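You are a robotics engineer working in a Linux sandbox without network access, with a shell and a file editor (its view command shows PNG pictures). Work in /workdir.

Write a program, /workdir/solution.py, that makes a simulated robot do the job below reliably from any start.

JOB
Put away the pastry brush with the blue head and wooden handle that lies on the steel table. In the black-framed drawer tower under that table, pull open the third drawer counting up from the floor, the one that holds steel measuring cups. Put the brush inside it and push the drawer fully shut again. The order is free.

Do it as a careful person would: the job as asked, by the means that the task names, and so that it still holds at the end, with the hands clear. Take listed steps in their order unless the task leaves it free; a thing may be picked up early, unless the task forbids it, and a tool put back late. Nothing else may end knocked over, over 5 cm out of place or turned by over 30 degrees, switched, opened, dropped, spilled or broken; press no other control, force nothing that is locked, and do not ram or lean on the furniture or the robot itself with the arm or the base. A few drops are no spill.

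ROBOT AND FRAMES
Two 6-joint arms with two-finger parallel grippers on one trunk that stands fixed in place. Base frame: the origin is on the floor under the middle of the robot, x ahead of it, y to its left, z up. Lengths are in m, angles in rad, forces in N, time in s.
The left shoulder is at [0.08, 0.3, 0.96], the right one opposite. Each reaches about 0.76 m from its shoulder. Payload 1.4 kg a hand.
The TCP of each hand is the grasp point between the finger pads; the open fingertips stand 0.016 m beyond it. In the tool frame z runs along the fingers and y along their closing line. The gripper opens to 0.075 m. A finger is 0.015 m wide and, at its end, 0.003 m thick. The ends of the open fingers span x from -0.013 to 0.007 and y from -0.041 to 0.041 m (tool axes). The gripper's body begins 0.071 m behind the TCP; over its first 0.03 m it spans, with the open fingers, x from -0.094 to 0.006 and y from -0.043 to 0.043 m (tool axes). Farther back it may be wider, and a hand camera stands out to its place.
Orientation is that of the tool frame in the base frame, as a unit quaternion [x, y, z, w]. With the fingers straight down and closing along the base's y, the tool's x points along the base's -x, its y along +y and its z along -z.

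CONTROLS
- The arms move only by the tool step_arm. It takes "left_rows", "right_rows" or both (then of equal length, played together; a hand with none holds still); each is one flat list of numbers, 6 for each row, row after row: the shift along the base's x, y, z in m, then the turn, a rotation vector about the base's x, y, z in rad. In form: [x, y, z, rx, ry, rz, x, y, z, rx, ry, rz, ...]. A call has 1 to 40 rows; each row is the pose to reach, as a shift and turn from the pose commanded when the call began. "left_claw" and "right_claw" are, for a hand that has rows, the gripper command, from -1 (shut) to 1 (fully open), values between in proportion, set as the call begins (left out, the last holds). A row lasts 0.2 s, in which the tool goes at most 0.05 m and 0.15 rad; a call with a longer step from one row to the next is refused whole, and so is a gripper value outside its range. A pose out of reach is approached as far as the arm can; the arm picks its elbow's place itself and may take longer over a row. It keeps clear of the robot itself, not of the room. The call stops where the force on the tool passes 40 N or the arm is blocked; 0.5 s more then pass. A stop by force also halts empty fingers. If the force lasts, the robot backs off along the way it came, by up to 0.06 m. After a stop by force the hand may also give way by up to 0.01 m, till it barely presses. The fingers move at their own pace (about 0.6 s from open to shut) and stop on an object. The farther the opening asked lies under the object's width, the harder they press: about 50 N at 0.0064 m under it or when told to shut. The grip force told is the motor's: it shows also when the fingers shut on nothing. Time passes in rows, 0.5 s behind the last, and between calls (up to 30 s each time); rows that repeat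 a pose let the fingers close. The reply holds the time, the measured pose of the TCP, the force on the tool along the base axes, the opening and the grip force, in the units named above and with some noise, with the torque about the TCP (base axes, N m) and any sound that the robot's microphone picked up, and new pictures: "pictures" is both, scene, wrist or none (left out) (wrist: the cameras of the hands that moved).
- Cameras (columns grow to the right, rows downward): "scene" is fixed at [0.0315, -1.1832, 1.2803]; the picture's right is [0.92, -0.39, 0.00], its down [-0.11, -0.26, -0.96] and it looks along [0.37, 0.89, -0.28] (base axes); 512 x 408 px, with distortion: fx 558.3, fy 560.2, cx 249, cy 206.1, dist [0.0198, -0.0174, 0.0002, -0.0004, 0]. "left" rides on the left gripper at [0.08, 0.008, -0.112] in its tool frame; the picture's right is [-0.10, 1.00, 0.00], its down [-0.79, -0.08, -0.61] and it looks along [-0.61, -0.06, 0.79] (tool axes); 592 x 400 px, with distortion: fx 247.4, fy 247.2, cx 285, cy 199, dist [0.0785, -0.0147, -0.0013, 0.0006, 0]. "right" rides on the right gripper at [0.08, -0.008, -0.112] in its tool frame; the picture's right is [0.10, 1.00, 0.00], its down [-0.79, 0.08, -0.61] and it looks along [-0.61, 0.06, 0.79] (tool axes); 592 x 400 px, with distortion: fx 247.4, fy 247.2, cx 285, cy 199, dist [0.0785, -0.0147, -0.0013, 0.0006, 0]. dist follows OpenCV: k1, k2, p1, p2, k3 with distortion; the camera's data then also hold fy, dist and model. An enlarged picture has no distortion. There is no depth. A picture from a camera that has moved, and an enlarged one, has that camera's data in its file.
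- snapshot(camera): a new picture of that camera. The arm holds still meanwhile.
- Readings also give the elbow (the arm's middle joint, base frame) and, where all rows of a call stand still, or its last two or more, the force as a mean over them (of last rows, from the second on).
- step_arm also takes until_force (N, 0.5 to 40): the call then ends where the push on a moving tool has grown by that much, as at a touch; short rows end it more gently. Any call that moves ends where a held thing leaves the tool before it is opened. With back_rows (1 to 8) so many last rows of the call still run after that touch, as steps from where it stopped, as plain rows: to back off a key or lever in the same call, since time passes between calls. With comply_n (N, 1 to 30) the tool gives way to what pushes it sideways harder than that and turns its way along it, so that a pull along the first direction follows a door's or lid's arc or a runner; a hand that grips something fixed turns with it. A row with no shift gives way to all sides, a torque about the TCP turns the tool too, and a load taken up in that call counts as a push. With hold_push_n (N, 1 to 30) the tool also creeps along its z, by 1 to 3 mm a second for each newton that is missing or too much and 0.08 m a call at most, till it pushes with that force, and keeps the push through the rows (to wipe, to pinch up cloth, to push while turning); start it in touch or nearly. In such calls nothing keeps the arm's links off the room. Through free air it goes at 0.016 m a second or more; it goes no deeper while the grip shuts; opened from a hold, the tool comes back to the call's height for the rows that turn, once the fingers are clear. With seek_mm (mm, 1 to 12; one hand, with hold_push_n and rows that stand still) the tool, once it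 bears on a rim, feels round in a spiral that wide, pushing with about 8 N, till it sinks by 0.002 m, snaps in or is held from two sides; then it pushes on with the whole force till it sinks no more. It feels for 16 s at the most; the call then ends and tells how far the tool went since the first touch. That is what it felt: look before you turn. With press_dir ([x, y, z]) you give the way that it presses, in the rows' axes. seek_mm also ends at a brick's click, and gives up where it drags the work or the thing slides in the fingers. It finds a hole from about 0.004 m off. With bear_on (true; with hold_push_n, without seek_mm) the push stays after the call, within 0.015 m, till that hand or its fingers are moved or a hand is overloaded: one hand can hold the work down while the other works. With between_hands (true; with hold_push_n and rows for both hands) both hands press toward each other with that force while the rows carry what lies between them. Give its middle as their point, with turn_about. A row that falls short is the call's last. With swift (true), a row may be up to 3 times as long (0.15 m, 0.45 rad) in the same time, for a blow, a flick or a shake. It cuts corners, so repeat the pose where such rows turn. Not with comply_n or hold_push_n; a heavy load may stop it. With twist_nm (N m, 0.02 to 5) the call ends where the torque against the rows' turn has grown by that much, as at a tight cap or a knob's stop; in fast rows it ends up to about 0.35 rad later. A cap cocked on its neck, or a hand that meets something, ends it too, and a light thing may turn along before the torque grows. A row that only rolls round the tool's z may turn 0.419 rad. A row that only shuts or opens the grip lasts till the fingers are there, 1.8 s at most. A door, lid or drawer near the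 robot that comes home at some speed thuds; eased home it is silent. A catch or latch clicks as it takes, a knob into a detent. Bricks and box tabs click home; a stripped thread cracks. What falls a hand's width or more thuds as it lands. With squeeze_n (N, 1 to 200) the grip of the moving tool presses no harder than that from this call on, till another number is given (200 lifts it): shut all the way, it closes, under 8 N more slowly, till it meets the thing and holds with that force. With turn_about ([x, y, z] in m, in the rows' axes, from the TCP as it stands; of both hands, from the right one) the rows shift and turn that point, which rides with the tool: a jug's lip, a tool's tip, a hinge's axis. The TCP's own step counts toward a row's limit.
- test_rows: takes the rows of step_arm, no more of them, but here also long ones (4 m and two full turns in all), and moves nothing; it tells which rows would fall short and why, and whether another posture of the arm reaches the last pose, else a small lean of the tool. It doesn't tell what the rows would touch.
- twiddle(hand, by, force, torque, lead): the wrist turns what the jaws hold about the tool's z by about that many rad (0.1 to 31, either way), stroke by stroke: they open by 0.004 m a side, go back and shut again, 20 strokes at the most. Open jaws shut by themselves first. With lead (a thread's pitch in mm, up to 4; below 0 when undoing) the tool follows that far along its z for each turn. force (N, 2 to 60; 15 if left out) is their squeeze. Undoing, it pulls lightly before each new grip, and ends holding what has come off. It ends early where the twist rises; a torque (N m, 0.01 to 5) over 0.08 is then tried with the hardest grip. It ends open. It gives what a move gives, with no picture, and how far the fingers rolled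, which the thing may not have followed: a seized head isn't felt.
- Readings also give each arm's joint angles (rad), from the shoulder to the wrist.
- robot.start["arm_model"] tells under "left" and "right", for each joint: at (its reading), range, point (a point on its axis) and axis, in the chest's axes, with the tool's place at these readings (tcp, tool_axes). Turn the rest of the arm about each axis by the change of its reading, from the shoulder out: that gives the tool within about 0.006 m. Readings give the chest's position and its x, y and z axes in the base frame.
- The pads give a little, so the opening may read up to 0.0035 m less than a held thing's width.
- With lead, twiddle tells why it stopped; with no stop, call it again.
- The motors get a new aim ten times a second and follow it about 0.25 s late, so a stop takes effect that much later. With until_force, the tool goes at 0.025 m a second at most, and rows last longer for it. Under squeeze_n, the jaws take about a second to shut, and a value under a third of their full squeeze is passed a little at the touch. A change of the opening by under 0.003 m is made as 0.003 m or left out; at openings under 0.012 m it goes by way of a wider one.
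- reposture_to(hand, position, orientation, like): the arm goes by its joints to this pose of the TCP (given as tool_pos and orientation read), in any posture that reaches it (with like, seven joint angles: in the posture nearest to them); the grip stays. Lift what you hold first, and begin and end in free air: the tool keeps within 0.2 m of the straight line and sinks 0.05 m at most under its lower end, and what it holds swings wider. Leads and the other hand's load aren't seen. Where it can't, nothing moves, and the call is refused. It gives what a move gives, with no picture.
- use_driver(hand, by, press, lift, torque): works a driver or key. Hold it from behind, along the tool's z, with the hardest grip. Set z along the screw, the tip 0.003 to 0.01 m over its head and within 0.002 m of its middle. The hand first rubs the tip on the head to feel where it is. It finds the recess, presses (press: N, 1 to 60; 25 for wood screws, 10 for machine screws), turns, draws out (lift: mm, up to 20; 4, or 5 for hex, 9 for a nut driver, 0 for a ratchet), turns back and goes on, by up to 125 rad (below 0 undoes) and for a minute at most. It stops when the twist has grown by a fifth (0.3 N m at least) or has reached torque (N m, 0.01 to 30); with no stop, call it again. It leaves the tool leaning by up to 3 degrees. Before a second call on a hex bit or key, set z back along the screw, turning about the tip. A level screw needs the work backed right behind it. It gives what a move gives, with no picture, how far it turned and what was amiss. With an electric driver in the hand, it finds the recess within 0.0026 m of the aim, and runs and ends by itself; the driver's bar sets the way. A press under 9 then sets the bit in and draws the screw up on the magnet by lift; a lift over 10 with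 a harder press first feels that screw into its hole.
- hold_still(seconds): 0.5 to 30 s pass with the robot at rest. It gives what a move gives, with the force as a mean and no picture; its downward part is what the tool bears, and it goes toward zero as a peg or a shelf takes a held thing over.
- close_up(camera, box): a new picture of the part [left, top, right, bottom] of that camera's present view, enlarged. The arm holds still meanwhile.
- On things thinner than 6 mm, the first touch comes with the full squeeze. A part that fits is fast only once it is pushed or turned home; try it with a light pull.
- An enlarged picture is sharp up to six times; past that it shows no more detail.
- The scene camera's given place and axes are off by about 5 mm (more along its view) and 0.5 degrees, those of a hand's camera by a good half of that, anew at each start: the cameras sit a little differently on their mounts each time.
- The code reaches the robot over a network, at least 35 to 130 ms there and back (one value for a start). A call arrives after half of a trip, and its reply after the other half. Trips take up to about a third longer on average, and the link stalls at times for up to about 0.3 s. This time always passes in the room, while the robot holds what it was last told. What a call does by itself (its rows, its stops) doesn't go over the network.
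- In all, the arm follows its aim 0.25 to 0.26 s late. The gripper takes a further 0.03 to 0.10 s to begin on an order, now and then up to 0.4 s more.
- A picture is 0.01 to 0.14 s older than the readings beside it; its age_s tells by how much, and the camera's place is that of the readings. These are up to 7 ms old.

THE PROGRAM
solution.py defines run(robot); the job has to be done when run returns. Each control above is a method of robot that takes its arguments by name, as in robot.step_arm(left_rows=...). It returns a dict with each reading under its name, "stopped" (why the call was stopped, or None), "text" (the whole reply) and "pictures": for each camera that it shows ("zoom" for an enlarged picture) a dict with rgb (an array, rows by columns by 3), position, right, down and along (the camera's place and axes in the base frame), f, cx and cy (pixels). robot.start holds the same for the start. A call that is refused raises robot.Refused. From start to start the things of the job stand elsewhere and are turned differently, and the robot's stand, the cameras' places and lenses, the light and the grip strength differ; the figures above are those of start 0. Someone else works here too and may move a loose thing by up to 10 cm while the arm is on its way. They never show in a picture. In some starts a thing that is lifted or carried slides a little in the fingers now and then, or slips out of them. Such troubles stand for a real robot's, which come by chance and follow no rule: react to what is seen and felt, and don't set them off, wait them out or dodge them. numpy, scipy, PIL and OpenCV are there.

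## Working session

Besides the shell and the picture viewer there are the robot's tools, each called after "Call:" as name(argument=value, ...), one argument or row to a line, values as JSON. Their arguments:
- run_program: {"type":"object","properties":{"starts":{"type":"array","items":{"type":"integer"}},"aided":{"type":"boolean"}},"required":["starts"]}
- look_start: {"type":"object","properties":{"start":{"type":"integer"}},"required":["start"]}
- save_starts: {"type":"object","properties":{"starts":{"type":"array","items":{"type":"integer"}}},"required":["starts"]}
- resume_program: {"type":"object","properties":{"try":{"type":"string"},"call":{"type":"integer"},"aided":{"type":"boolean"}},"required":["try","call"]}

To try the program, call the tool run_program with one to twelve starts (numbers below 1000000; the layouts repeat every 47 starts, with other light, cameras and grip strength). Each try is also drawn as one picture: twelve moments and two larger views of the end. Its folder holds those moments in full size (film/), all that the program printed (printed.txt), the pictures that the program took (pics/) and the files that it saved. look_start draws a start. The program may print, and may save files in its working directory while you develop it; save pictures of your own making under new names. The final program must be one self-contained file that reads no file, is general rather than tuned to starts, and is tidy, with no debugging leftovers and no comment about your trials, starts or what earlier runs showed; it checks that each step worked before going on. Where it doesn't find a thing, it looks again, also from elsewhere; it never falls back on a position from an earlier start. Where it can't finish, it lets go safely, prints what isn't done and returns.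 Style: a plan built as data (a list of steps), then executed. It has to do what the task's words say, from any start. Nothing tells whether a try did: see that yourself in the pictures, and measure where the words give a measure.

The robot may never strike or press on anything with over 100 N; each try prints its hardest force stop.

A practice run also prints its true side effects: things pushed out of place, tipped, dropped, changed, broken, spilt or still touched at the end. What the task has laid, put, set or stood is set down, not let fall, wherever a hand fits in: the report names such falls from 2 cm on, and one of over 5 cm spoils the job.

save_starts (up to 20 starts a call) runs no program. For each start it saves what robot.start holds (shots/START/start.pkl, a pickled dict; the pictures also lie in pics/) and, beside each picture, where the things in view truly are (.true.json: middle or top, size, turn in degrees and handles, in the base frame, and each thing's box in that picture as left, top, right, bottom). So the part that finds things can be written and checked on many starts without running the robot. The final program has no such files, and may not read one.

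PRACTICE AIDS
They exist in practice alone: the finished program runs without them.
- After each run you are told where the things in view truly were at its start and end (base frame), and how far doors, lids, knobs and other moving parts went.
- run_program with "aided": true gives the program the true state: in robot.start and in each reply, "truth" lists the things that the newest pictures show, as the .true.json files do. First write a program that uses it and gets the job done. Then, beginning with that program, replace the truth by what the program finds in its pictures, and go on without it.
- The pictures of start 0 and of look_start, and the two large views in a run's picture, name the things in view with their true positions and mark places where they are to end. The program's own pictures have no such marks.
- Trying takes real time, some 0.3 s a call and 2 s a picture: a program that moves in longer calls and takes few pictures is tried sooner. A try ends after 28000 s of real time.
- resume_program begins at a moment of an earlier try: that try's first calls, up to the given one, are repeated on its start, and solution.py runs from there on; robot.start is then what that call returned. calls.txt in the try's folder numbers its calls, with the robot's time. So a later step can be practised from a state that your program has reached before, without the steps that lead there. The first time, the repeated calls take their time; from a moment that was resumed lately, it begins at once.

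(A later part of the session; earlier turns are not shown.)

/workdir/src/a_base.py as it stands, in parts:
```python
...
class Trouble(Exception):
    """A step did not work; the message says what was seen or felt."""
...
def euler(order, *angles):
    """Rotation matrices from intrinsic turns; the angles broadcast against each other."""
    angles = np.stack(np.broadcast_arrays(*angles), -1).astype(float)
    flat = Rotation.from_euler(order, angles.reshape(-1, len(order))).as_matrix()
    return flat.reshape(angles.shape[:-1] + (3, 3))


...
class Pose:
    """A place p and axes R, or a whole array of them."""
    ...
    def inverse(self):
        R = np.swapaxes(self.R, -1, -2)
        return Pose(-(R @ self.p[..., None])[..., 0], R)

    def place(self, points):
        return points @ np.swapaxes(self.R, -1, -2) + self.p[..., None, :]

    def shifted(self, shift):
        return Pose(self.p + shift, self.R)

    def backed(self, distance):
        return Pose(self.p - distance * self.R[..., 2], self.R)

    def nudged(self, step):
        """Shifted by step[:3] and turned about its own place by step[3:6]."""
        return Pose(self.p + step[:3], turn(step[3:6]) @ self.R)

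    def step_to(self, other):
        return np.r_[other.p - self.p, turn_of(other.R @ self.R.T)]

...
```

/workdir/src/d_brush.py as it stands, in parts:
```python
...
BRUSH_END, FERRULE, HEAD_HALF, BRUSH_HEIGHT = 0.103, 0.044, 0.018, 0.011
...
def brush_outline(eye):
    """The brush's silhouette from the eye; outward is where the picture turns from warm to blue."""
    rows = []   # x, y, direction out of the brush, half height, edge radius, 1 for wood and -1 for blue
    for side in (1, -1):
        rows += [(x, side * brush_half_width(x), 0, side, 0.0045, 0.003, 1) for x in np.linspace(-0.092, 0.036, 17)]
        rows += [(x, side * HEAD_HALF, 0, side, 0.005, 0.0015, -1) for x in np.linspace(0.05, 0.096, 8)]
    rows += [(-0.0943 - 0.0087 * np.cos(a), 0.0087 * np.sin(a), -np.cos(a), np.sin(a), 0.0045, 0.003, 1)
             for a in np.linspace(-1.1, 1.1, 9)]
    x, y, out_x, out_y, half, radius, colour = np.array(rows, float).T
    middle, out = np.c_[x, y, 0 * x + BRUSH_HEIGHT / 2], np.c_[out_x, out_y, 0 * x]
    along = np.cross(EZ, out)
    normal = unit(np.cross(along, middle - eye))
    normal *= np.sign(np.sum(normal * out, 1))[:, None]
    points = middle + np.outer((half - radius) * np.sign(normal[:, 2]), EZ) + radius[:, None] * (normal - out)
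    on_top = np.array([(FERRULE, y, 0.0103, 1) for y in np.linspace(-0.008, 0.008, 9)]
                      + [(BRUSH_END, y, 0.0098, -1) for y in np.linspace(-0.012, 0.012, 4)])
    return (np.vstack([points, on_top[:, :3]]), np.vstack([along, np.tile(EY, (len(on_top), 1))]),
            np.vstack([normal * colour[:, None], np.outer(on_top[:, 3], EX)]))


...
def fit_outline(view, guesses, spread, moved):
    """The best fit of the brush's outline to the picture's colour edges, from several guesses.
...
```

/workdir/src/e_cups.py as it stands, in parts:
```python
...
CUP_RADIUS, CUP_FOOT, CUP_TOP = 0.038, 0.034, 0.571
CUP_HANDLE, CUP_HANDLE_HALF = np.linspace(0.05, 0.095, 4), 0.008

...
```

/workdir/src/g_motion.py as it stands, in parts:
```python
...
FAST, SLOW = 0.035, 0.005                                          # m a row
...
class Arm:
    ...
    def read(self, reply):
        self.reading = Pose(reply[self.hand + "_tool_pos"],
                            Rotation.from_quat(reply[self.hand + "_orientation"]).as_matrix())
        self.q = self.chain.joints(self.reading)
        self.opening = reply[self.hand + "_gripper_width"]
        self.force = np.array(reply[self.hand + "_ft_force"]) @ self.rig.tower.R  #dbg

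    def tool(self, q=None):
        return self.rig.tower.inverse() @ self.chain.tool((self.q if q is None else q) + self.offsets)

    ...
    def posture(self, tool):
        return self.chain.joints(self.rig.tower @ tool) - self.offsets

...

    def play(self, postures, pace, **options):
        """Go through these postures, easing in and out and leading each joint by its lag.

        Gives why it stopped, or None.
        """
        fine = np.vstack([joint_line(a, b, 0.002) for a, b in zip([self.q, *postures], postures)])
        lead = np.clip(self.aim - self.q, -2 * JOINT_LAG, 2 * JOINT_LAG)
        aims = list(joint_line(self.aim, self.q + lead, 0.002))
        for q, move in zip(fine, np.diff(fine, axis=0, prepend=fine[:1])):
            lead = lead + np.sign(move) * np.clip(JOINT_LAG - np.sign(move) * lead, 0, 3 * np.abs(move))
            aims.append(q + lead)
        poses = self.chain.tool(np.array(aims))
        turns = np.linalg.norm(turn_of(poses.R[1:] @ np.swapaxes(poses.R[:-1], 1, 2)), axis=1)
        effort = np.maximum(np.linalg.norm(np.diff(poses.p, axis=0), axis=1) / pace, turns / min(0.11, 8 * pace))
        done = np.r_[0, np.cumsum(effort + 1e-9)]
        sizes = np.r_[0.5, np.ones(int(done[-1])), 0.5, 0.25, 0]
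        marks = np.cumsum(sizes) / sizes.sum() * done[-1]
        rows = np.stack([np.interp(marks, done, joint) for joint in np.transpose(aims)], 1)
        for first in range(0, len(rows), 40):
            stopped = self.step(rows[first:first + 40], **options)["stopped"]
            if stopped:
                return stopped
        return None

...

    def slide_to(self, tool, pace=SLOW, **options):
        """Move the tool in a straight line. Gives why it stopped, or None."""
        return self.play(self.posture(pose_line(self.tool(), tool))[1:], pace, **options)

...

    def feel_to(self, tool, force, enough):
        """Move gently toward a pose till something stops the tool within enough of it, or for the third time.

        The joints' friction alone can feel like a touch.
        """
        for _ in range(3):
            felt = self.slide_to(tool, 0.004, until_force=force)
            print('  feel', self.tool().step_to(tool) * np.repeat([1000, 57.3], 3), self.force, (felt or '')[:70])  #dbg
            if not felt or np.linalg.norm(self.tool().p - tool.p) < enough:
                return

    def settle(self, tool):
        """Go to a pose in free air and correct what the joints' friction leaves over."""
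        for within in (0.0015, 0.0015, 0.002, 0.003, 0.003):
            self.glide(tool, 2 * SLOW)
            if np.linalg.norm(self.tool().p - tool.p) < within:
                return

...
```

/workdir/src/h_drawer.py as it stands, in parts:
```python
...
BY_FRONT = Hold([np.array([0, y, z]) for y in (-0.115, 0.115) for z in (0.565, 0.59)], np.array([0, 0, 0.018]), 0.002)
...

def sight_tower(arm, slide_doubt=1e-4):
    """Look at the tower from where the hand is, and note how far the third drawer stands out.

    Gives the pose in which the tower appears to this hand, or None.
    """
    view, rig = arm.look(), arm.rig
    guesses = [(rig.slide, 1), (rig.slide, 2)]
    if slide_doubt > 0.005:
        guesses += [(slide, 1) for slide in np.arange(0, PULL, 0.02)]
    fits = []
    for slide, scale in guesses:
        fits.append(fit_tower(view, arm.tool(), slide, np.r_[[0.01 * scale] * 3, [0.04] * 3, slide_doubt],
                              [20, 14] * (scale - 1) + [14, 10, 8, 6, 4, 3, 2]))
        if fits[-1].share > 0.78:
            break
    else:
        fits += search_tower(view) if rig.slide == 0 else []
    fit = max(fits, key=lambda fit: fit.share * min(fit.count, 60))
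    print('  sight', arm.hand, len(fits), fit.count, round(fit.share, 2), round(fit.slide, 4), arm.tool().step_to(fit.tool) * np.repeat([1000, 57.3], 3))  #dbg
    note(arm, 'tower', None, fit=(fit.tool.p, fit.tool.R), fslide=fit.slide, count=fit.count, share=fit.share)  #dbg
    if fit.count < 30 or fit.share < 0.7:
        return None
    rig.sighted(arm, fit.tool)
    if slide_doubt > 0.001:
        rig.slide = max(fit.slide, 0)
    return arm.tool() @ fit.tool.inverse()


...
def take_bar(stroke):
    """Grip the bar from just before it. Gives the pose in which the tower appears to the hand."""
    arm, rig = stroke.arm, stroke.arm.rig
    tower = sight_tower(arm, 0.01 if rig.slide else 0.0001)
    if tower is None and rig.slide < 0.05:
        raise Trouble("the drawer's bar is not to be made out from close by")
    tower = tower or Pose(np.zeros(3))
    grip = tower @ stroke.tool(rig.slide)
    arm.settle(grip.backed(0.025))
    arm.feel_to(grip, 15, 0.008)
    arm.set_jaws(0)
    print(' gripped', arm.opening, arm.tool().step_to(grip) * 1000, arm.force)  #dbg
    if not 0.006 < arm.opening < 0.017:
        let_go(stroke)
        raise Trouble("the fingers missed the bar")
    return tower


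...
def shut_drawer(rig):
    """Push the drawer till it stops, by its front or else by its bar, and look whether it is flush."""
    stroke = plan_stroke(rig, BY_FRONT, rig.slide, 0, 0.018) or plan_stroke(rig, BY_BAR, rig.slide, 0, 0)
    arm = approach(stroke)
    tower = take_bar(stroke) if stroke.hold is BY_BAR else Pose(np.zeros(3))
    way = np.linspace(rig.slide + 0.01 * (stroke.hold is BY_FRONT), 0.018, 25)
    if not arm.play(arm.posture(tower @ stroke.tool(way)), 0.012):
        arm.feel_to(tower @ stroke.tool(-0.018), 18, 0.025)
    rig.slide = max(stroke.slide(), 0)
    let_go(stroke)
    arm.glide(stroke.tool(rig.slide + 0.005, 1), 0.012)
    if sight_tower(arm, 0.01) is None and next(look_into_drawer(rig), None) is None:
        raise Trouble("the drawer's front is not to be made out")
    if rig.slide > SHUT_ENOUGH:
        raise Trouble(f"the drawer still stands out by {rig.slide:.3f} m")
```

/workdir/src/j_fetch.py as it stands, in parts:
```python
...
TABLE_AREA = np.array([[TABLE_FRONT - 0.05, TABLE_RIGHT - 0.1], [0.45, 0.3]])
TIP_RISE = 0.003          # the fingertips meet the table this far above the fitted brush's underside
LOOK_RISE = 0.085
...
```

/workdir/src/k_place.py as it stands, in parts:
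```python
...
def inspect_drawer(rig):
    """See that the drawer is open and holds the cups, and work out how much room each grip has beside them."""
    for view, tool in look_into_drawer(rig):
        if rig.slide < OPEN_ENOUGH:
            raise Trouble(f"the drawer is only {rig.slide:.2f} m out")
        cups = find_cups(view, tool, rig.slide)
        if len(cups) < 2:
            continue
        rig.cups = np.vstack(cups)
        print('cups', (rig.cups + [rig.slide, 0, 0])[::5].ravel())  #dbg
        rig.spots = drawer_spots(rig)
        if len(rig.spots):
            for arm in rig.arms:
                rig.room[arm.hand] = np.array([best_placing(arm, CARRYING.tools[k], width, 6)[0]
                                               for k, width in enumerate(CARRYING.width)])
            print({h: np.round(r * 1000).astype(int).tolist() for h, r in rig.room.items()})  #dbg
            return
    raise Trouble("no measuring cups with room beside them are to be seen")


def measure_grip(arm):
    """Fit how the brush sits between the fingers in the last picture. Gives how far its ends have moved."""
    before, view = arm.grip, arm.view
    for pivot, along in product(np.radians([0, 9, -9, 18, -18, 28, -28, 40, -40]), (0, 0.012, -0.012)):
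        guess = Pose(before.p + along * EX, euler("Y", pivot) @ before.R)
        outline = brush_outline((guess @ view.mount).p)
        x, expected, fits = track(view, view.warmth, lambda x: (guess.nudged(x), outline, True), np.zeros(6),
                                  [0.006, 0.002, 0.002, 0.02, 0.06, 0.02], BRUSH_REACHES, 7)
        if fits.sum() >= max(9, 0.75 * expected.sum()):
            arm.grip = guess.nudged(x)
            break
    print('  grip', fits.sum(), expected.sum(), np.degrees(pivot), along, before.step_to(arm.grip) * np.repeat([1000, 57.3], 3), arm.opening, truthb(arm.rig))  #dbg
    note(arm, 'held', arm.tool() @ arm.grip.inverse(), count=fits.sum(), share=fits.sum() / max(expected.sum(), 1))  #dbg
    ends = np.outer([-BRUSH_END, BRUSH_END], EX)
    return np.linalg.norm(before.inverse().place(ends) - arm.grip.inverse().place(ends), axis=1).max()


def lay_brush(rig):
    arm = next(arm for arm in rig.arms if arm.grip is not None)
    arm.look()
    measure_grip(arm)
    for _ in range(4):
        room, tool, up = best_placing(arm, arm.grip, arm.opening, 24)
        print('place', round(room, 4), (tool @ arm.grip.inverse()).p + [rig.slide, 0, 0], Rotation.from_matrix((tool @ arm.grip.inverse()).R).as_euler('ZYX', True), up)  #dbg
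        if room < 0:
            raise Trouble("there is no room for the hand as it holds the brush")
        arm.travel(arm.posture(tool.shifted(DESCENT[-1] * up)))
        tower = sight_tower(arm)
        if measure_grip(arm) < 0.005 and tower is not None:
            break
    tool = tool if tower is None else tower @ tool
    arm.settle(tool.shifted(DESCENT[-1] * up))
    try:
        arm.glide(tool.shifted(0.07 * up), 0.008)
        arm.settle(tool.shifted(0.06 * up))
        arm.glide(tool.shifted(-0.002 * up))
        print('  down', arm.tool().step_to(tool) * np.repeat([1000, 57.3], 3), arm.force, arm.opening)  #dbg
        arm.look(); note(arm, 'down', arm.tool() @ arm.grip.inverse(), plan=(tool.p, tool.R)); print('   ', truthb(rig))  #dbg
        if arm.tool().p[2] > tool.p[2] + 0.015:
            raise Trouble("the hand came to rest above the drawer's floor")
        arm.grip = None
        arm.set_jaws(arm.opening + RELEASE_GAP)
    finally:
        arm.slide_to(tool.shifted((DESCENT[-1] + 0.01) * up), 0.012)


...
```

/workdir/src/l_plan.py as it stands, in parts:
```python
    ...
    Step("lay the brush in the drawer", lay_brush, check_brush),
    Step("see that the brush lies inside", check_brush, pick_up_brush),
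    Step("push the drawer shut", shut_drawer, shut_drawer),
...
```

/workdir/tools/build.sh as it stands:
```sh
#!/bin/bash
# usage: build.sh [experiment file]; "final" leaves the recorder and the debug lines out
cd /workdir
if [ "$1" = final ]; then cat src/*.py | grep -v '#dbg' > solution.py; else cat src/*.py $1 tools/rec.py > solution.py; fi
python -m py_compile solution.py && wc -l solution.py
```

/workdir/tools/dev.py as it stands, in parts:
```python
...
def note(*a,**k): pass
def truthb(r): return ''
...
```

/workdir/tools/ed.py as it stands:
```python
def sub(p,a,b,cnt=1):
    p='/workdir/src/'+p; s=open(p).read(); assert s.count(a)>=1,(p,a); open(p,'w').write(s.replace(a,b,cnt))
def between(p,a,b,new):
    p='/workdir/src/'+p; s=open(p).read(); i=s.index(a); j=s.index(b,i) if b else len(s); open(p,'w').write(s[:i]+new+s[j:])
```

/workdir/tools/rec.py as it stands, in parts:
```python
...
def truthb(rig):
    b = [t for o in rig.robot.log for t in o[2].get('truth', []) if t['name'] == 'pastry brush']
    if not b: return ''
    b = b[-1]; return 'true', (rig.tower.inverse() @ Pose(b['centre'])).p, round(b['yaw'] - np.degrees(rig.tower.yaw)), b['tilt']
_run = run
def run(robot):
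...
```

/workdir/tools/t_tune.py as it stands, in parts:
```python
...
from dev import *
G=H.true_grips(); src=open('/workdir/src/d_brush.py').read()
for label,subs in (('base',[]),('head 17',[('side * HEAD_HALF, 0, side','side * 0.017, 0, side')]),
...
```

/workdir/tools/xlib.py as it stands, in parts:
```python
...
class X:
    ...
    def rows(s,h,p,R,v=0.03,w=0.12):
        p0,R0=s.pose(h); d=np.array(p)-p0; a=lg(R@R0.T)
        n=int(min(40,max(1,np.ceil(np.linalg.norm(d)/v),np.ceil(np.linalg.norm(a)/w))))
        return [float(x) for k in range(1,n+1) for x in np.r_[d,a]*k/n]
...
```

Call:
resume_program(
  try="015_start119",
  call=15,
  aided=true,
)

```text
start 119: the program ran to its end; ended at 47 s after 5 calls; force stops 0; side effects: tower drawer3 is still touched; picture: runs/017_start119/film.png
truly, at the start (base frame, m): third tower drawer middle [0.91, -0.364, 0.541], slid to 0.0 (shut 0.0, open 0.27); pastry brush middle [0.711, -0.511, 0.906], turned -79.0 degrees; glass jar middle [0.474, -0.587, 0.58], turned -135.0 degrees
truly, at the end (base frame, m): third tower drawer middle [0.893, -0.347, 0.541], slid to 0.023 (shut 0.0, open 0.27); pastry brush middle [0.711, -0.511, 0.906], turned -79.0 degrees; measuring cup middle [0.837, -0.39, 0.544], turned -35.0 degrees; measuring cup middle [0.914, -0.284, 0.544], turned -37.0 degrees; fourth tower drawer middle [0.909, -0.363, 0.66], slid to 0.0 (shut 0.0, open 0.27); pastry brush middle [0.931, -0.3, 0.656], turned -41.0 degrees; top tower drawer middle [0.909, -0.363, 0.755], slid to 0.0 (shut 0.0, open 0.27); second tower drawer middle [0.91, -0.364, 0.357], slid to 0.0 (shut 0.0, open 0.27)
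truly, parts that move: third tower drawer slides from 0 (shut) to 270 (open) mm: 0 at the start, 0 to 23 on the way, 23 at the end; fourth tower drawer slides from 0 (shut) to 270 (open) mm: 0 at the start, 0 to 0 on the way, 0 at the end; top tower drawer slides from 0 (shut) to 270 (open) mm: 0 at the start, 0 to 0 on the way, 0 at the end; second tower drawer slides from 0 (shut) to 270 (open) mm: 0 at the start, 0 to 0 on the way, 0 at the end
start t 37.9 [ 0.7129 -0.2549  0.5978] [0.722 0.423 0.352 0.42 ] [2.3, 1.2, -1.6] 0.0323 [0.0] stopped: None
     t: 37.9 | right_ft_force: [2.3, 1.2, -1.6] | right_gripper_width: 0.0323 | right_grip_force: 0.0 | right joints allow a turn about the tool's z of: [0.0, -2.618]
push t 41.4 [ 0.7282 -0.259   0.5827] [0.721 0.426 0.352 0.418] [-11.3, 0.7, 7.6] 0.0324 [-0.0] stopped: None
     t: 41.4 | right_ft_force: [-11.3, 0.7, 7.6] | right_mean force: [-11.75, 0.24, 10.08] | right_gripper_width: 0.0324 | right_grip_force: 0.4 | right joints allow a turn about the tool's z of: [0.0, -1.571]
still t 42.4 [ 0.7282 -0.259   0.5827] [0.721 0.426 0.352 0.418] [-11.0, 0.7, 7.2] 0.0324 [-0.0] stopped: None
     t: 42.4 | right_ft_force: [-11.0, 0.7, 7.2] | right_mean force: [-11.17, 1.06, 7.32] | right_gripper_width: 0.0324 | right_grip_force: 0.4 | right joints allow a turn about the tool's z of: [0.0, -1.571]
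push t 44.0 [ 0.7291 -0.2588  0.5822] [0.718 0.425 0.352 0.424] [-9.8, 2.4, 4.3] 0.0325 [-0.0] stopped: None
     t: 44.0 | right_ft_force: [-9.8, 2.4, 4.3] | right_mean force: [-10.52, 1.13, 5.48] | right_gripper_width: 0.0325 | right_grip_force: 0.8 | right joints allow a turn about the tool's z of: [0.0, -1.396]
claw t 45.4 [ 0.7321 -0.2606  0.5907] [0.707 0.424 0.352 0.443] [-1.4, 1.8, 0.2] 0.0122 [-0.0] stopped: None
     t: 45.4 | right_ft_force: [-1.4, 1.8, 0.2] | right_mean force: [-4.87, 1.75, 2.41] | right_gripper_width: 0.0122 | right_grip_force: 50.2 | right joints allow a turn about the tool's z of: [0.0, -1.396]
back t 46.8 [ 0.7152 -0.2435  0.5906] [0.707 0.432 0.348 0.438] [7.7, 1.0, -0.1] 0.0121 [0.0229] stopped: None
     t: 46.8 | right_ft_force: [7.7, 1.0, -0.1] | right_gripper_width: 0.0121 | right_grip_force: 49.7 | right joints allow a turn about the tool's z of: [0.0, -2.269]
```

Call:
resume_program(
  try="015_start119",
  call=105,
  aided=true,
)

```text
start 119: the program ran to its end; ended at 258 s after 5 calls; force stops 3, the hardest at 46 N; side effects: tower drawer3 is still touched; picture: runs/018_start119/film.png
truly, at the start (base frame, m): third tower drawer middle [0.91, -0.364, 0.541], slid to 0.0 (shut 0.0, open 0.27); pastry brush middle [0.711, -0.511, 0.906], turned -79.0 degrees; glass jar middle [0.474, -0.587, 0.58], turned -135.0 degrees
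truly, at the end (base frame, m): third tower drawer middle [0.907, -0.361, 0.541], slid to 0.0037 (shut 0.0, open 0.27); pastry brush middle [0.871, -0.331, 0.524], turned -23.0 degrees; measuring cup middle [0.85, -0.403, 0.544], turned -35.0 degrees; measuring cup middle [0.928, -0.297, 0.544], turned -37.0 degrees; fourth tower drawer middle [0.909, -0.363, 0.66], slid to 0.0 (shut 0.0, open 0.27); pastry brush middle [0.931, -0.3, 0.656], turned -41.0 degrees; top tower drawer middle [0.909, -0.363, 0.755], slid to 0.0 (shut 0.0, open 0.27); second tower drawer middle [0.91, -0.364, 0.357], slid to 0.0 (shut 0.0, open 0.27)
truly, parts that move: third tower drawer slides from 0 (shut) to 270 (open) mm: 0 at the start, 0 to 252.3 on the way, 3.7 at the end; fourth tower drawer slides from 0 (shut) to 270 (open) mm: 0 at the start, 0 to 0 on the way, 0 at the end; top tower drawer slides from 0 (shut) to 270 (open) mm: 0 at the start, 0 to 0 on the way, 0 at the end; second tower drawer slides from 0 (shut) to 270 (open) mm: 0 at the start, 0 to 0 on the way, 0 at the end
joints allow a turn about the tool's z of: [0.0, -1.92] | stops so far: 1, the hardest at 43 N
push t 252.0 [ 0.7323 -0.2587  0.5913] [0.727 0.431 0.324 0.425] [3.7, 1.5, -3.8] 0.0116 [0.0] stopped: stopped in row 9 (right hand): the force on the tool passed its limit at 46 N (the readings are from after the stop); the commanded pose is now the measured one
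     t: 252.0 | right_ft_force: [3.7, 1.5, -3.8] | right_mean force: [-16.16, 0.65, 12.63] | right_gripper_width: 0.0116 | right_grip_force: 49.9 | right joints allow a turn about the tool's z of: [0.0, -1.396] | heard: thud | stops so far: 2, the hardest at 46 N | stopped in row 9 (right hand): the force on the tool passed its limit at 46 N (the readings are from after the stop); the commanded pose is now the measured one
still t 253.0 [ 0.7321 -0.2584  0.591 ] [0.727 0.431 0.325 0.424] [1.3, 1.2, -1.7] 0.0115 [0.0] stopped: None
     t: 253.0 | right_ft_force: [1.3, 1.2, -1.7] | right_mean force: [1.29, 1.59, -1.66] | right_gripper_width: 0.0115 | right_grip_force: 50.0 | right joints allow a turn about the tool's z of: [0.0, -1.396] | stops so far: 2, the hardest at 46 N
push t 254.1 [ 0.7327 -0.2581  0.591 ] [0.724 0.427 0.319 0.438] [4.4, 2.3, -4.7] 0.0113 [0.0006] stopped: stopped in row 3 (right hand): the force on the tool passed its limit at 46 N (the readings are from after the stop); the commanded pose is now the measured one
     t: 254.1 | right_ft_force: [4.4, 2.3, -4.7] | right_mean force: [-15.22, 0.93, 8.85] | right_gripper_width: 0.0113 | right_grip_force: 50.1 | right joints allow a turn about the tool's z of: [0.0, -1.222] | stops so far: 3, the hardest at 46 N | stopped in row 3 (right hand): the force on the tool passed its limit at 46 N (the readings are from after the stop); the commanded pose is now the measured one
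claw t 256.3 [ 0.7294 -0.2566  0.5861] [0.722 0.435 0.312 0.437] [0.1, 0.0, 0.2] 0.0323 [-0.0] stopped: None
     t: 256.3 | right_ft_force: [0.1, 0.0, 0.2] | right_mean force: [0.72, 0.35, -0.84] | right_gripper_width: 0.0323 | right_grip_force: 0.0 | right joints allow a turn about the tool's z of: [0.0, -1.396] | stops so far: 3, the hardest at 46 N
back t 257.7 [ 0.712  -0.2436  0.5873] [0.73  0.428 0.319 0.426] [5.4, -0.5, -5.3] 0.0323 [0.0037] stopped: None
     t: 257.7 | right_ft_force: [5.4, -0.5, -5.3] | right_gripper_width: 0.0323 | right_grip_force: 0.4 | right joints allow a turn about the tool's z of: [0.0, -1.92] | stops so far: 3, the hardest at 46 N
```

```bash
cd /workdir; cat runs/017_start119/printed.txt runs/018_start119/printed.txt
```

```text
start t 37.9 [ 0.7129 -0.2549  0.5978] [0.722 0.423 0.352 0.42 ] [2.3, 1.2, -1.6] 0.0323 [0.0] stopped: None
     t: 37.9 | right_ft_force: [2.3, 1.2, -1.6] | right_gripper_width: 0.0323 | right_grip_force: 0.0 | right joints allow a turn about the tool's z of: [0.0, -2.618]
push t 41.4 [ 0.7282 -0.259   0.5827] [0.721 0.426 0.352 0.418] [-11.3, 0.7, 7.6] 0.0324 [-0.0] stopped: None
     t: 41.4 | right_ft_force: [-11.3, 0.7, 7.6] | right_mean force: [-11.75, 0.24, 10.08] | right_gripper_width: 0.0324 | right_grip_force: 0.4 | right joints allow a turn about the tool's z of: [0.0, -1.571]
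still t 42.4 [ 0.7282 -0.259   0.5827] [0.721 0.426 0.352 0.418] [-11.0, 0.7, 7.2] 0.0324 [-0.0] stopped: None
     t: 42.4 | right_ft_force: [-11.0, 0.7, 7.2] | right_mean force: [-11.17, 1.06, 7.32] | right_gripper_width: 0.0324 | right_grip_force: 0.4 | right joints allow a turn about the tool's z of: [0.0, -1.571]
push t 44.0 [ 0.7291 -0.2588  0.5822] [0.718 0.425 0.352 0.424] [-9.8, 2.4, 4.3] 0.0325 [-0.0] stopped: None
     t: 44.0 | right_ft_force: [-9.8, 2.4, 4.3] | right_mean force: [-10.52, 1.13, 5.48] | right_gripper_width: 0.0325 | right_grip_force: 0.8 | right joints allow a turn about the tool's z of: [0.0, -1.396]
claw t 45.4 [ 0.7321 -0.2606  0.5907] [0.707 0.424 0.352 0.443] [-1.4, 1.8, 0.2] 0.0122 [-0.0] stopped: None
     t: 45.4 | right_ft_force: [-1.4, 1.8, 0.2] | right_mean force: [-4.87, 1.75, 2.41] | right_gripper_width: 0.0122 | right_grip_force: 50.2 | right joints allow a turn about the tool's z of: [0.0, -1.396]
back t 46.8 [ 0.7152 -0.2435  0.5906] [0.707 0.432 0.348 0.438] [7.7, 1.0, -0.1] 0.0121 [0.0229] stopped: None
     t: 46.8 | right_ft_force: [7.7, 1.0, -0.1] | right_gripper_width: 0.0121 | right_grip_force: 49.7 | right joints allow a turn about the tool's z of: [0.0, -2.269]
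start t 249.7 [ 0.7183 -0.245   0.5905] [0.732 0.435 0.329 0.408] [-10.2, 0.7, 8.4] 0.0118 [0.0193] stopped: None
     t: 249.7 | right_ft_force: [-10.2, 0.7, 8.4] | right_gripper_width: 0.0118 | right_grip_force: 50.1 | right joints allow a turn about the tool's z of: [0.0, -1.92] | stops so far: 1, the hardest at 43 N
push t 252.0 [ 0.7323 -0.2587  0.5913] [0.727 0.431 0.324 0.425] [3.7, 1.5, -3.8] 0.0116 [0.0] stopped: stopped in row 9 (right hand): the force on the tool passed its limit at 46 N (the readings are from after the stop); the commanded pose is now the measured one
     t: 252.0 | right_ft_force: [3.7, 1.5, -3.8] | right_mean force: [-16.16, 0.65, 12.63] | right_gripper_width: 0.0116 | right_grip_force: 49.9 | right joints allow a turn about the tool's z of: [0.0, -1.396] | heard: thud | stops so far: 2, the hardest at 46 N | stopped in row 9 (right hand): the force on the tool passed its limit at 46 N (the readings are from after the stop); the commanded pose is now the measured one
still t 253.0 [ 0.7321 -0.2584  0.591 ] [0.727 0.431 0.325 0.424] [1.3, 1.2, -1.7] 0.0115 [0.0] stopped: None
     t: 253.0 | right_ft_force: [1.3, 1.2, -1.7] | right_mean force: [1.29, 1.59, -1.66] | right_gripper_width: 0.0115 | right_grip_force: 50.0 | right joints allow a turn about the tool's z of: [0.0, -1.396] | stops so far: 2, the hardest at 46 N
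push t 254.1 [ 0.7327 -0.2581  0.591 ] [0.724 0.427 0.319 0.438] [4.4, 2.3, -4.7] 0.0113 [0.0006] stopped: stopped in row 3 (right hand): the force on the tool passed its limit at 46 N (the readings are from after the stop); the commanded pose is now the measured one
     t: 254.1 | right_ft_force: [4.4, 2.3, -4.7] | right_mean force: [-15.22, 0.93, 8.85] | right_gripper_width: 0.0113 | right_grip_force: 50.1 | right joints allow a turn about the tool's z of: [0.0, -1.222] | stops so far: 3, the hardest at 46 N | stopped in row 3 (right hand): the force on the tool passed its limit at 46 N (the readings are from after the stop); the commanded pose is now the measured one
claw t 256.3 [ 0.7294 -0.2566  0.5861] [0.722 0.435 0.312 0.437] [0.1, 0.0, 0.2] 0.0323 [-0.0] stopped: None
     t: 256.3 | right_ft_force: [0.1, 0.0, 0.2] | right_mean force: [0.72, 0.35, -0.84] | right_gripper_width: 0.0323 | right_grip_force: 0.0 | right joints allow a turn about the tool's z of: [0.0, -1.396] | stops so far: 3, the hardest at 46 N
back t 257.7 [ 0.712  -0.2436  0.5873] [0.73  0.428 0.319 0.426] [5.4, -0.5, -5.3] 0.0323 [0.0037] stopped: None
     t: 257.7 | right_ft_force: [5.4, -0.5, -5.3] | right_gripper_width: 0.0323 | right_grip_force: 0.4 | right joints allow a turn about the tool's z of: [0.0, -1.92] | stops so far: 3, the hardest at 46 N
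```

```bash
cd /workdir/tools; cat > e1.py <<'EOF'
from ed import *
between('g_motion.py','    def feel_to','    def settle','''    def feel_to(self, tool):
        """Creep toward a pose in short steps, till the hand is there or gets no farther.

        The force readings are no guide here: the joints' friction alone can feel like a touch.
        """
        stalls = 0
        for _ in range(30):
            step = self.tool().step_to(tool)
            distance = np.linalg.norm(step[:3])
            share = min(0.004 / distance, 1)
            stopped = self.slide_to(self.tool().nudged(share * step), 0.003)
            stalls = stalls + 1 if np.linalg.norm(self.tool().p - tool.p) > distance - 0.001 else 0
            print('  feel', self.tool().step_to(tool) * np.repeat([1000, 57.3], 3), self.force, (stopped or '')[:70], trued(self.rig))  #dbg
            if stopped or share == 1 or stalls == 2:
                return

''')
sub('g_motion.py','def play(self, postures, pace, **options):','def play(self, postures, pace):')
sub('g_motion.py','self.step(rows[first:first + 40], **options)','self.step(rows[first:first + 40])')
sub('g_motion.py','def slide_to(self, tool, pace=SLOW, **options):','def slide_to(self, tool, pace=SLOW):')
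sub('g_motion.py','[1:], pace, **options)','[1:], pace)')
sub('h_drawer.py','arm.feel_to(grip, 15, 0.008)','arm.feel_to(grip.backed(-0.003))')
sub('h_drawer.py','''        raise Trouble("the fingers missed the bar")
    return tower''','''        raise Trouble("the fingers missed the bar")
    return tower.shifted(arm.tool().p - grip.p)''')
sub('h_drawer.py','''"""Grip the bar from just before it. Gives the pose in which the tower appears to the hand."""''','''"""Grip the bar from just before it. Gives the pose in which the tower appears to the hand that holds it."""''')
sub('h_drawer.py','0.01 * (stroke.hold is BY_FRONT), 0.018, 25)','0.01 * (stroke.hold is BY_FRONT), 0.024, 25)')
sub('h_drawer.py','''    if not arm.play(arm.posture(tower @ stroke.tool(way)), 0.012):
        arm.feel_to(tower @ stroke.tool(-0.018), 18, 0.025)''','''    if way[0] < way[-1] or not arm.play(arm.posture(tower @ stroke.tool(way)), 0.012):
        arm.feel_to(tower @ stroke.tool(-0.035))''')
sub('h_drawer.py','def sight_tower(arm, slide_doubt=1e-4):','def sight_tower(arm, slide_doubt=1e-4, cups=()):')
sub('h_drawer.py','[14, 10, 8, 6, 4, 3, 2]))','[14, 10, 8, 6, 4, 3, 2], cups))')
sub('h_drawer.py','fit.share < 0.7:','fit.share < (0.6 if len(cups) else 0.7):')
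sub('d_brush.py','side * HEAD_HALF, 0, side','side * 0.0172, 0, side')
sub('j_fetch.py','TIP_RISE = 0.003','TIP_RISE = 0.002')
sub('e_cups.py','np.linspace(0.05, 0.095, 4)','np.linspace(0.05, 0.116, 6)')
between('k_place.py','def measure_grip','def lay_brush','''def brush_slid(arm):
    """Fit how the brush sits between the fingers in the last picture. Gives whether that has clearly changed."""
    pivots, shifts = np.radians([0, 9, -9, 18, -18, 28, -28, 40, -40]), (0, 0.015, -0.015)
    guesses = [Pose(arm.grip.p + shift * EX, euler("Y", pivot) @ arm.grip.R) for pivot, shift in product(pivots, shifts)]
    fit = fit_outline(arm.view, guesses, [0.006, 0.002, 0.002, 0.02, 0.06, 0.02], Pose.nudged)
    ends = np.outer([-BRUSH_END, BRUSH_END], EX)
    moved = (arm.grip @ fit.tool.inverse()).place(ends) - ends
    slid = fit.count > 9 and fit.share > 0.75 and np.any(np.abs(moved) > [0.011, 0.005, 0.006])
    print('  grip', fit.count, round(fit.share, 2), slid, arm.grip.step_to(fit.tool) * np.repeat([1000, 57.3], 3), arm.opening, truthb(arm.rig))  #dbg
    if slid:
        arm.grip = fit.tool
    note(arm, 'held', arm.tool() @ arm.grip.inverse(), count=fit.count, share=fit.share)  #dbg
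    return slid


''')
sub('k_place.py','''    measure_grip(arm)
    for''','''    brush_slid(arm)
    for''')
sub('k_place.py','''        tower = sight_tower(arm)
        if measure_grip(arm) < 0.005 and tower is not None:''','''        tower = sight_tower(arm, cups=rig.cups)
        if not brush_slid(arm) and tower is not None:''')
sub('k_place.py','[::5].ravel())','[::7].ravel())')
sub('l_plan.py','check_brush, pick_up_brush),','check_brush, inspect_drawer),')
s=open('rec.py').read()
s=s.replace("if t['name'] == 'pastry brush']","if t['name'] == 'pastry brush' and not (abs(t['centre'][2] - 0.656) < 0.0011 and t['tilt'] == 0)]").replace("_run = run","""def trued(rig):
    return [t['now'] for t in rig.robot.log[-1][2].get('truth', []) if t['name'] == 'third tower drawer']
_run = run""")
open('rec.py','w').write(s)
EOF
python e1.py; echo "def trued(r): return ''" >> dev.py; python t_cups.py | cut -c1-120
```

```text
012_start47 26 0.248 [ 0.108  0.053  0.21   0.064  0.2   -0.063] 0.24s
012_start50 22 0.249 [ 0.104  0.055  0.206  0.071  0.199 -0.059] 0.23s
012_start51 24 0.249 [ 0.105  0.056  0.207  0.067  0.197 -0.061] 0.22s
012_start52 23 0.257 [ 0.128 -0.076  0.229 -0.055  0.185  0.063] 0.23s
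013_start47 24 0.256 [ 0.103  0.055  0.205  0.066  0.198 -0.062] 0.23s
013_start47 62 0.254 [ 0.103  0.055  0.205  0.065  0.199 -0.062] 0.20s
013_start51 25 0.258 [ 0.104  0.055  0.206  0.066  0.197 -0.061] 0.22s
013_start51 80 0.264 [ 0.128 -0.077  0.229 -0.056  0.186  0.059] 0.24s
013_start52 31 0.263 [ 0.127 -0.075  0.228 -0.054  0.181  0.067] 0.23s
013_start52 33 0.263 [ 0.108  0.054  0.21   0.064  0.2   -0.061] 0.23s
013_start72 32 0.270 [ 0.105  0.054  0.207  0.065  0.201 -0.061] 0.24s
013_start72 148 0.276 [ 0.111  0.045  0.214  0.055  0.207 -0.068] 0.26s
013_start72 150 0.270 [ 0.106  0.055  0.208  0.066  0.202 -0.064] 0.23s
013_start72 156 0.272 [] 0.23s
013_start72 277 0.276 [ 0.132 -0.084  0.233 -0.063  0.185  0.052] 0.25s
013_start80 45 0.260 [ 0.105  0.055  0.207  0.066  0.199 -0.063] 0.23s
013_start80 126 0.269 [ 0.129 -0.077  0.23  -0.061  0.187  0.06 ] 0.24s
013_start82 25 0.262 [ 0.123 -0.077  0.223 -0.055  0.18   0.062] 0.23s
013_start82 33 0.268 [ 0.108  0.053  0.21   0.059  0.2   -0.061] 0.24s
013_start82 35 0.262 [ 0.105  0.054  0.207  0.065  0.197 -0.061] 0.24s
013_start82 39 0.273 [ 0.133 -0.075  0.235 -0.059  0.188  0.061] 0.24s
013_start82 41 0.268 [ 0.127 -0.075  0.227 -0.054  0.183  0.067] 0.24s
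```

View /workdir/view/a.png

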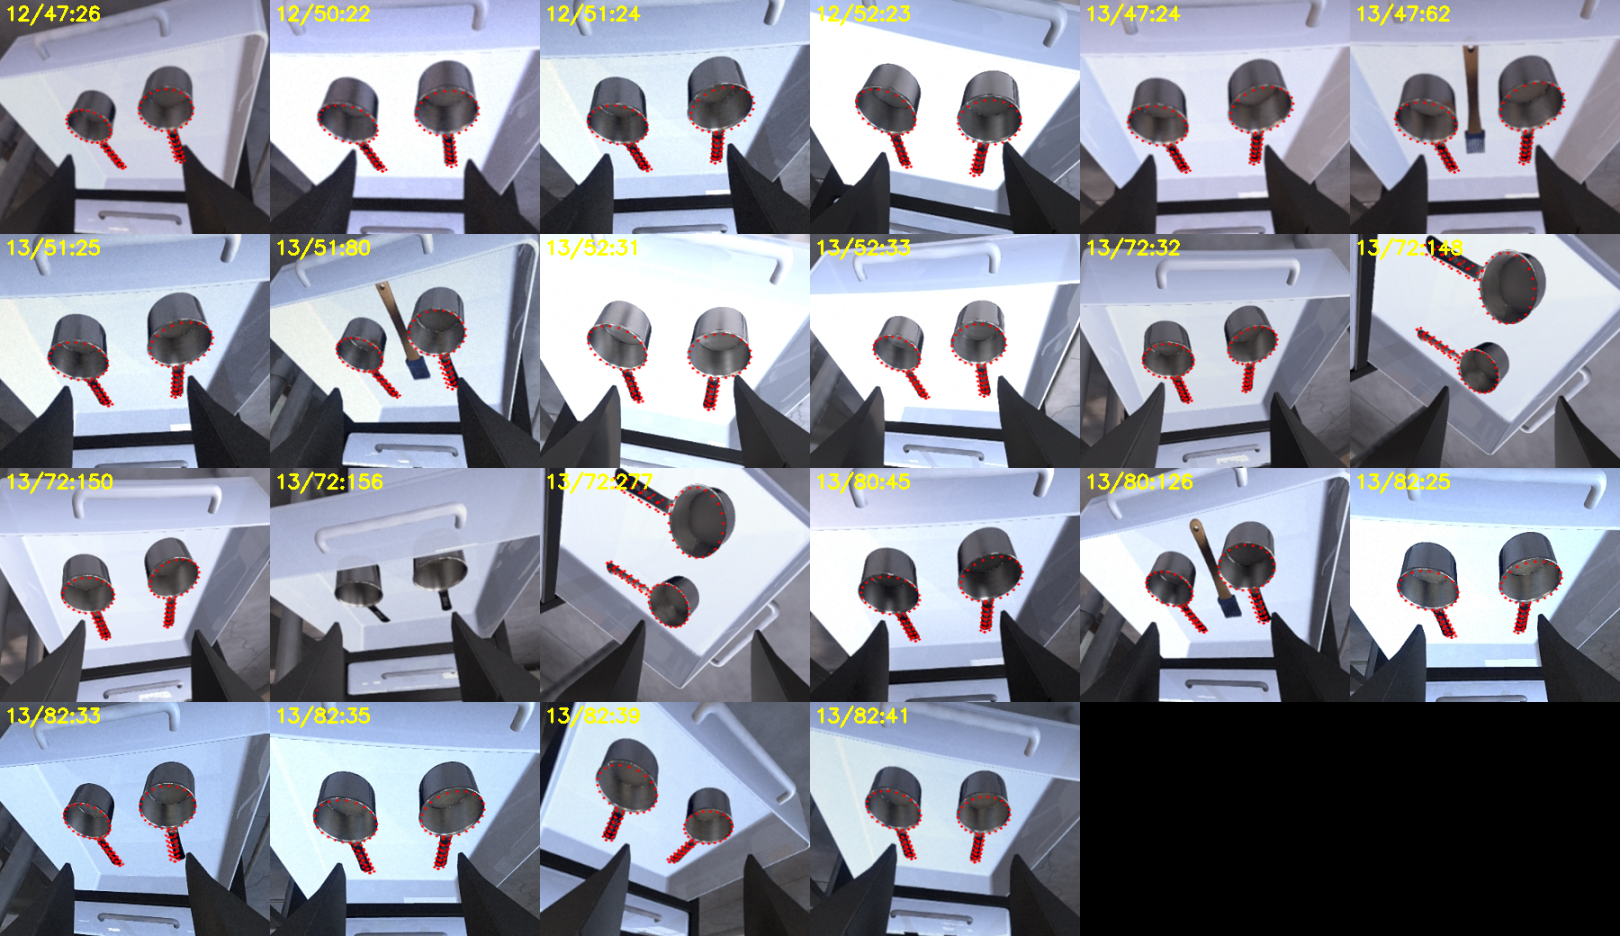

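```bash
cd /workdir/tools; cat > e1.py <<'EOF'
from ed import *
sub('h_drawer.py','if way[0] < way[-1] or not arm.play','if not arm.play')
EOF
python e1.py; ./build.sh
```

```text
1641 solution.py
```

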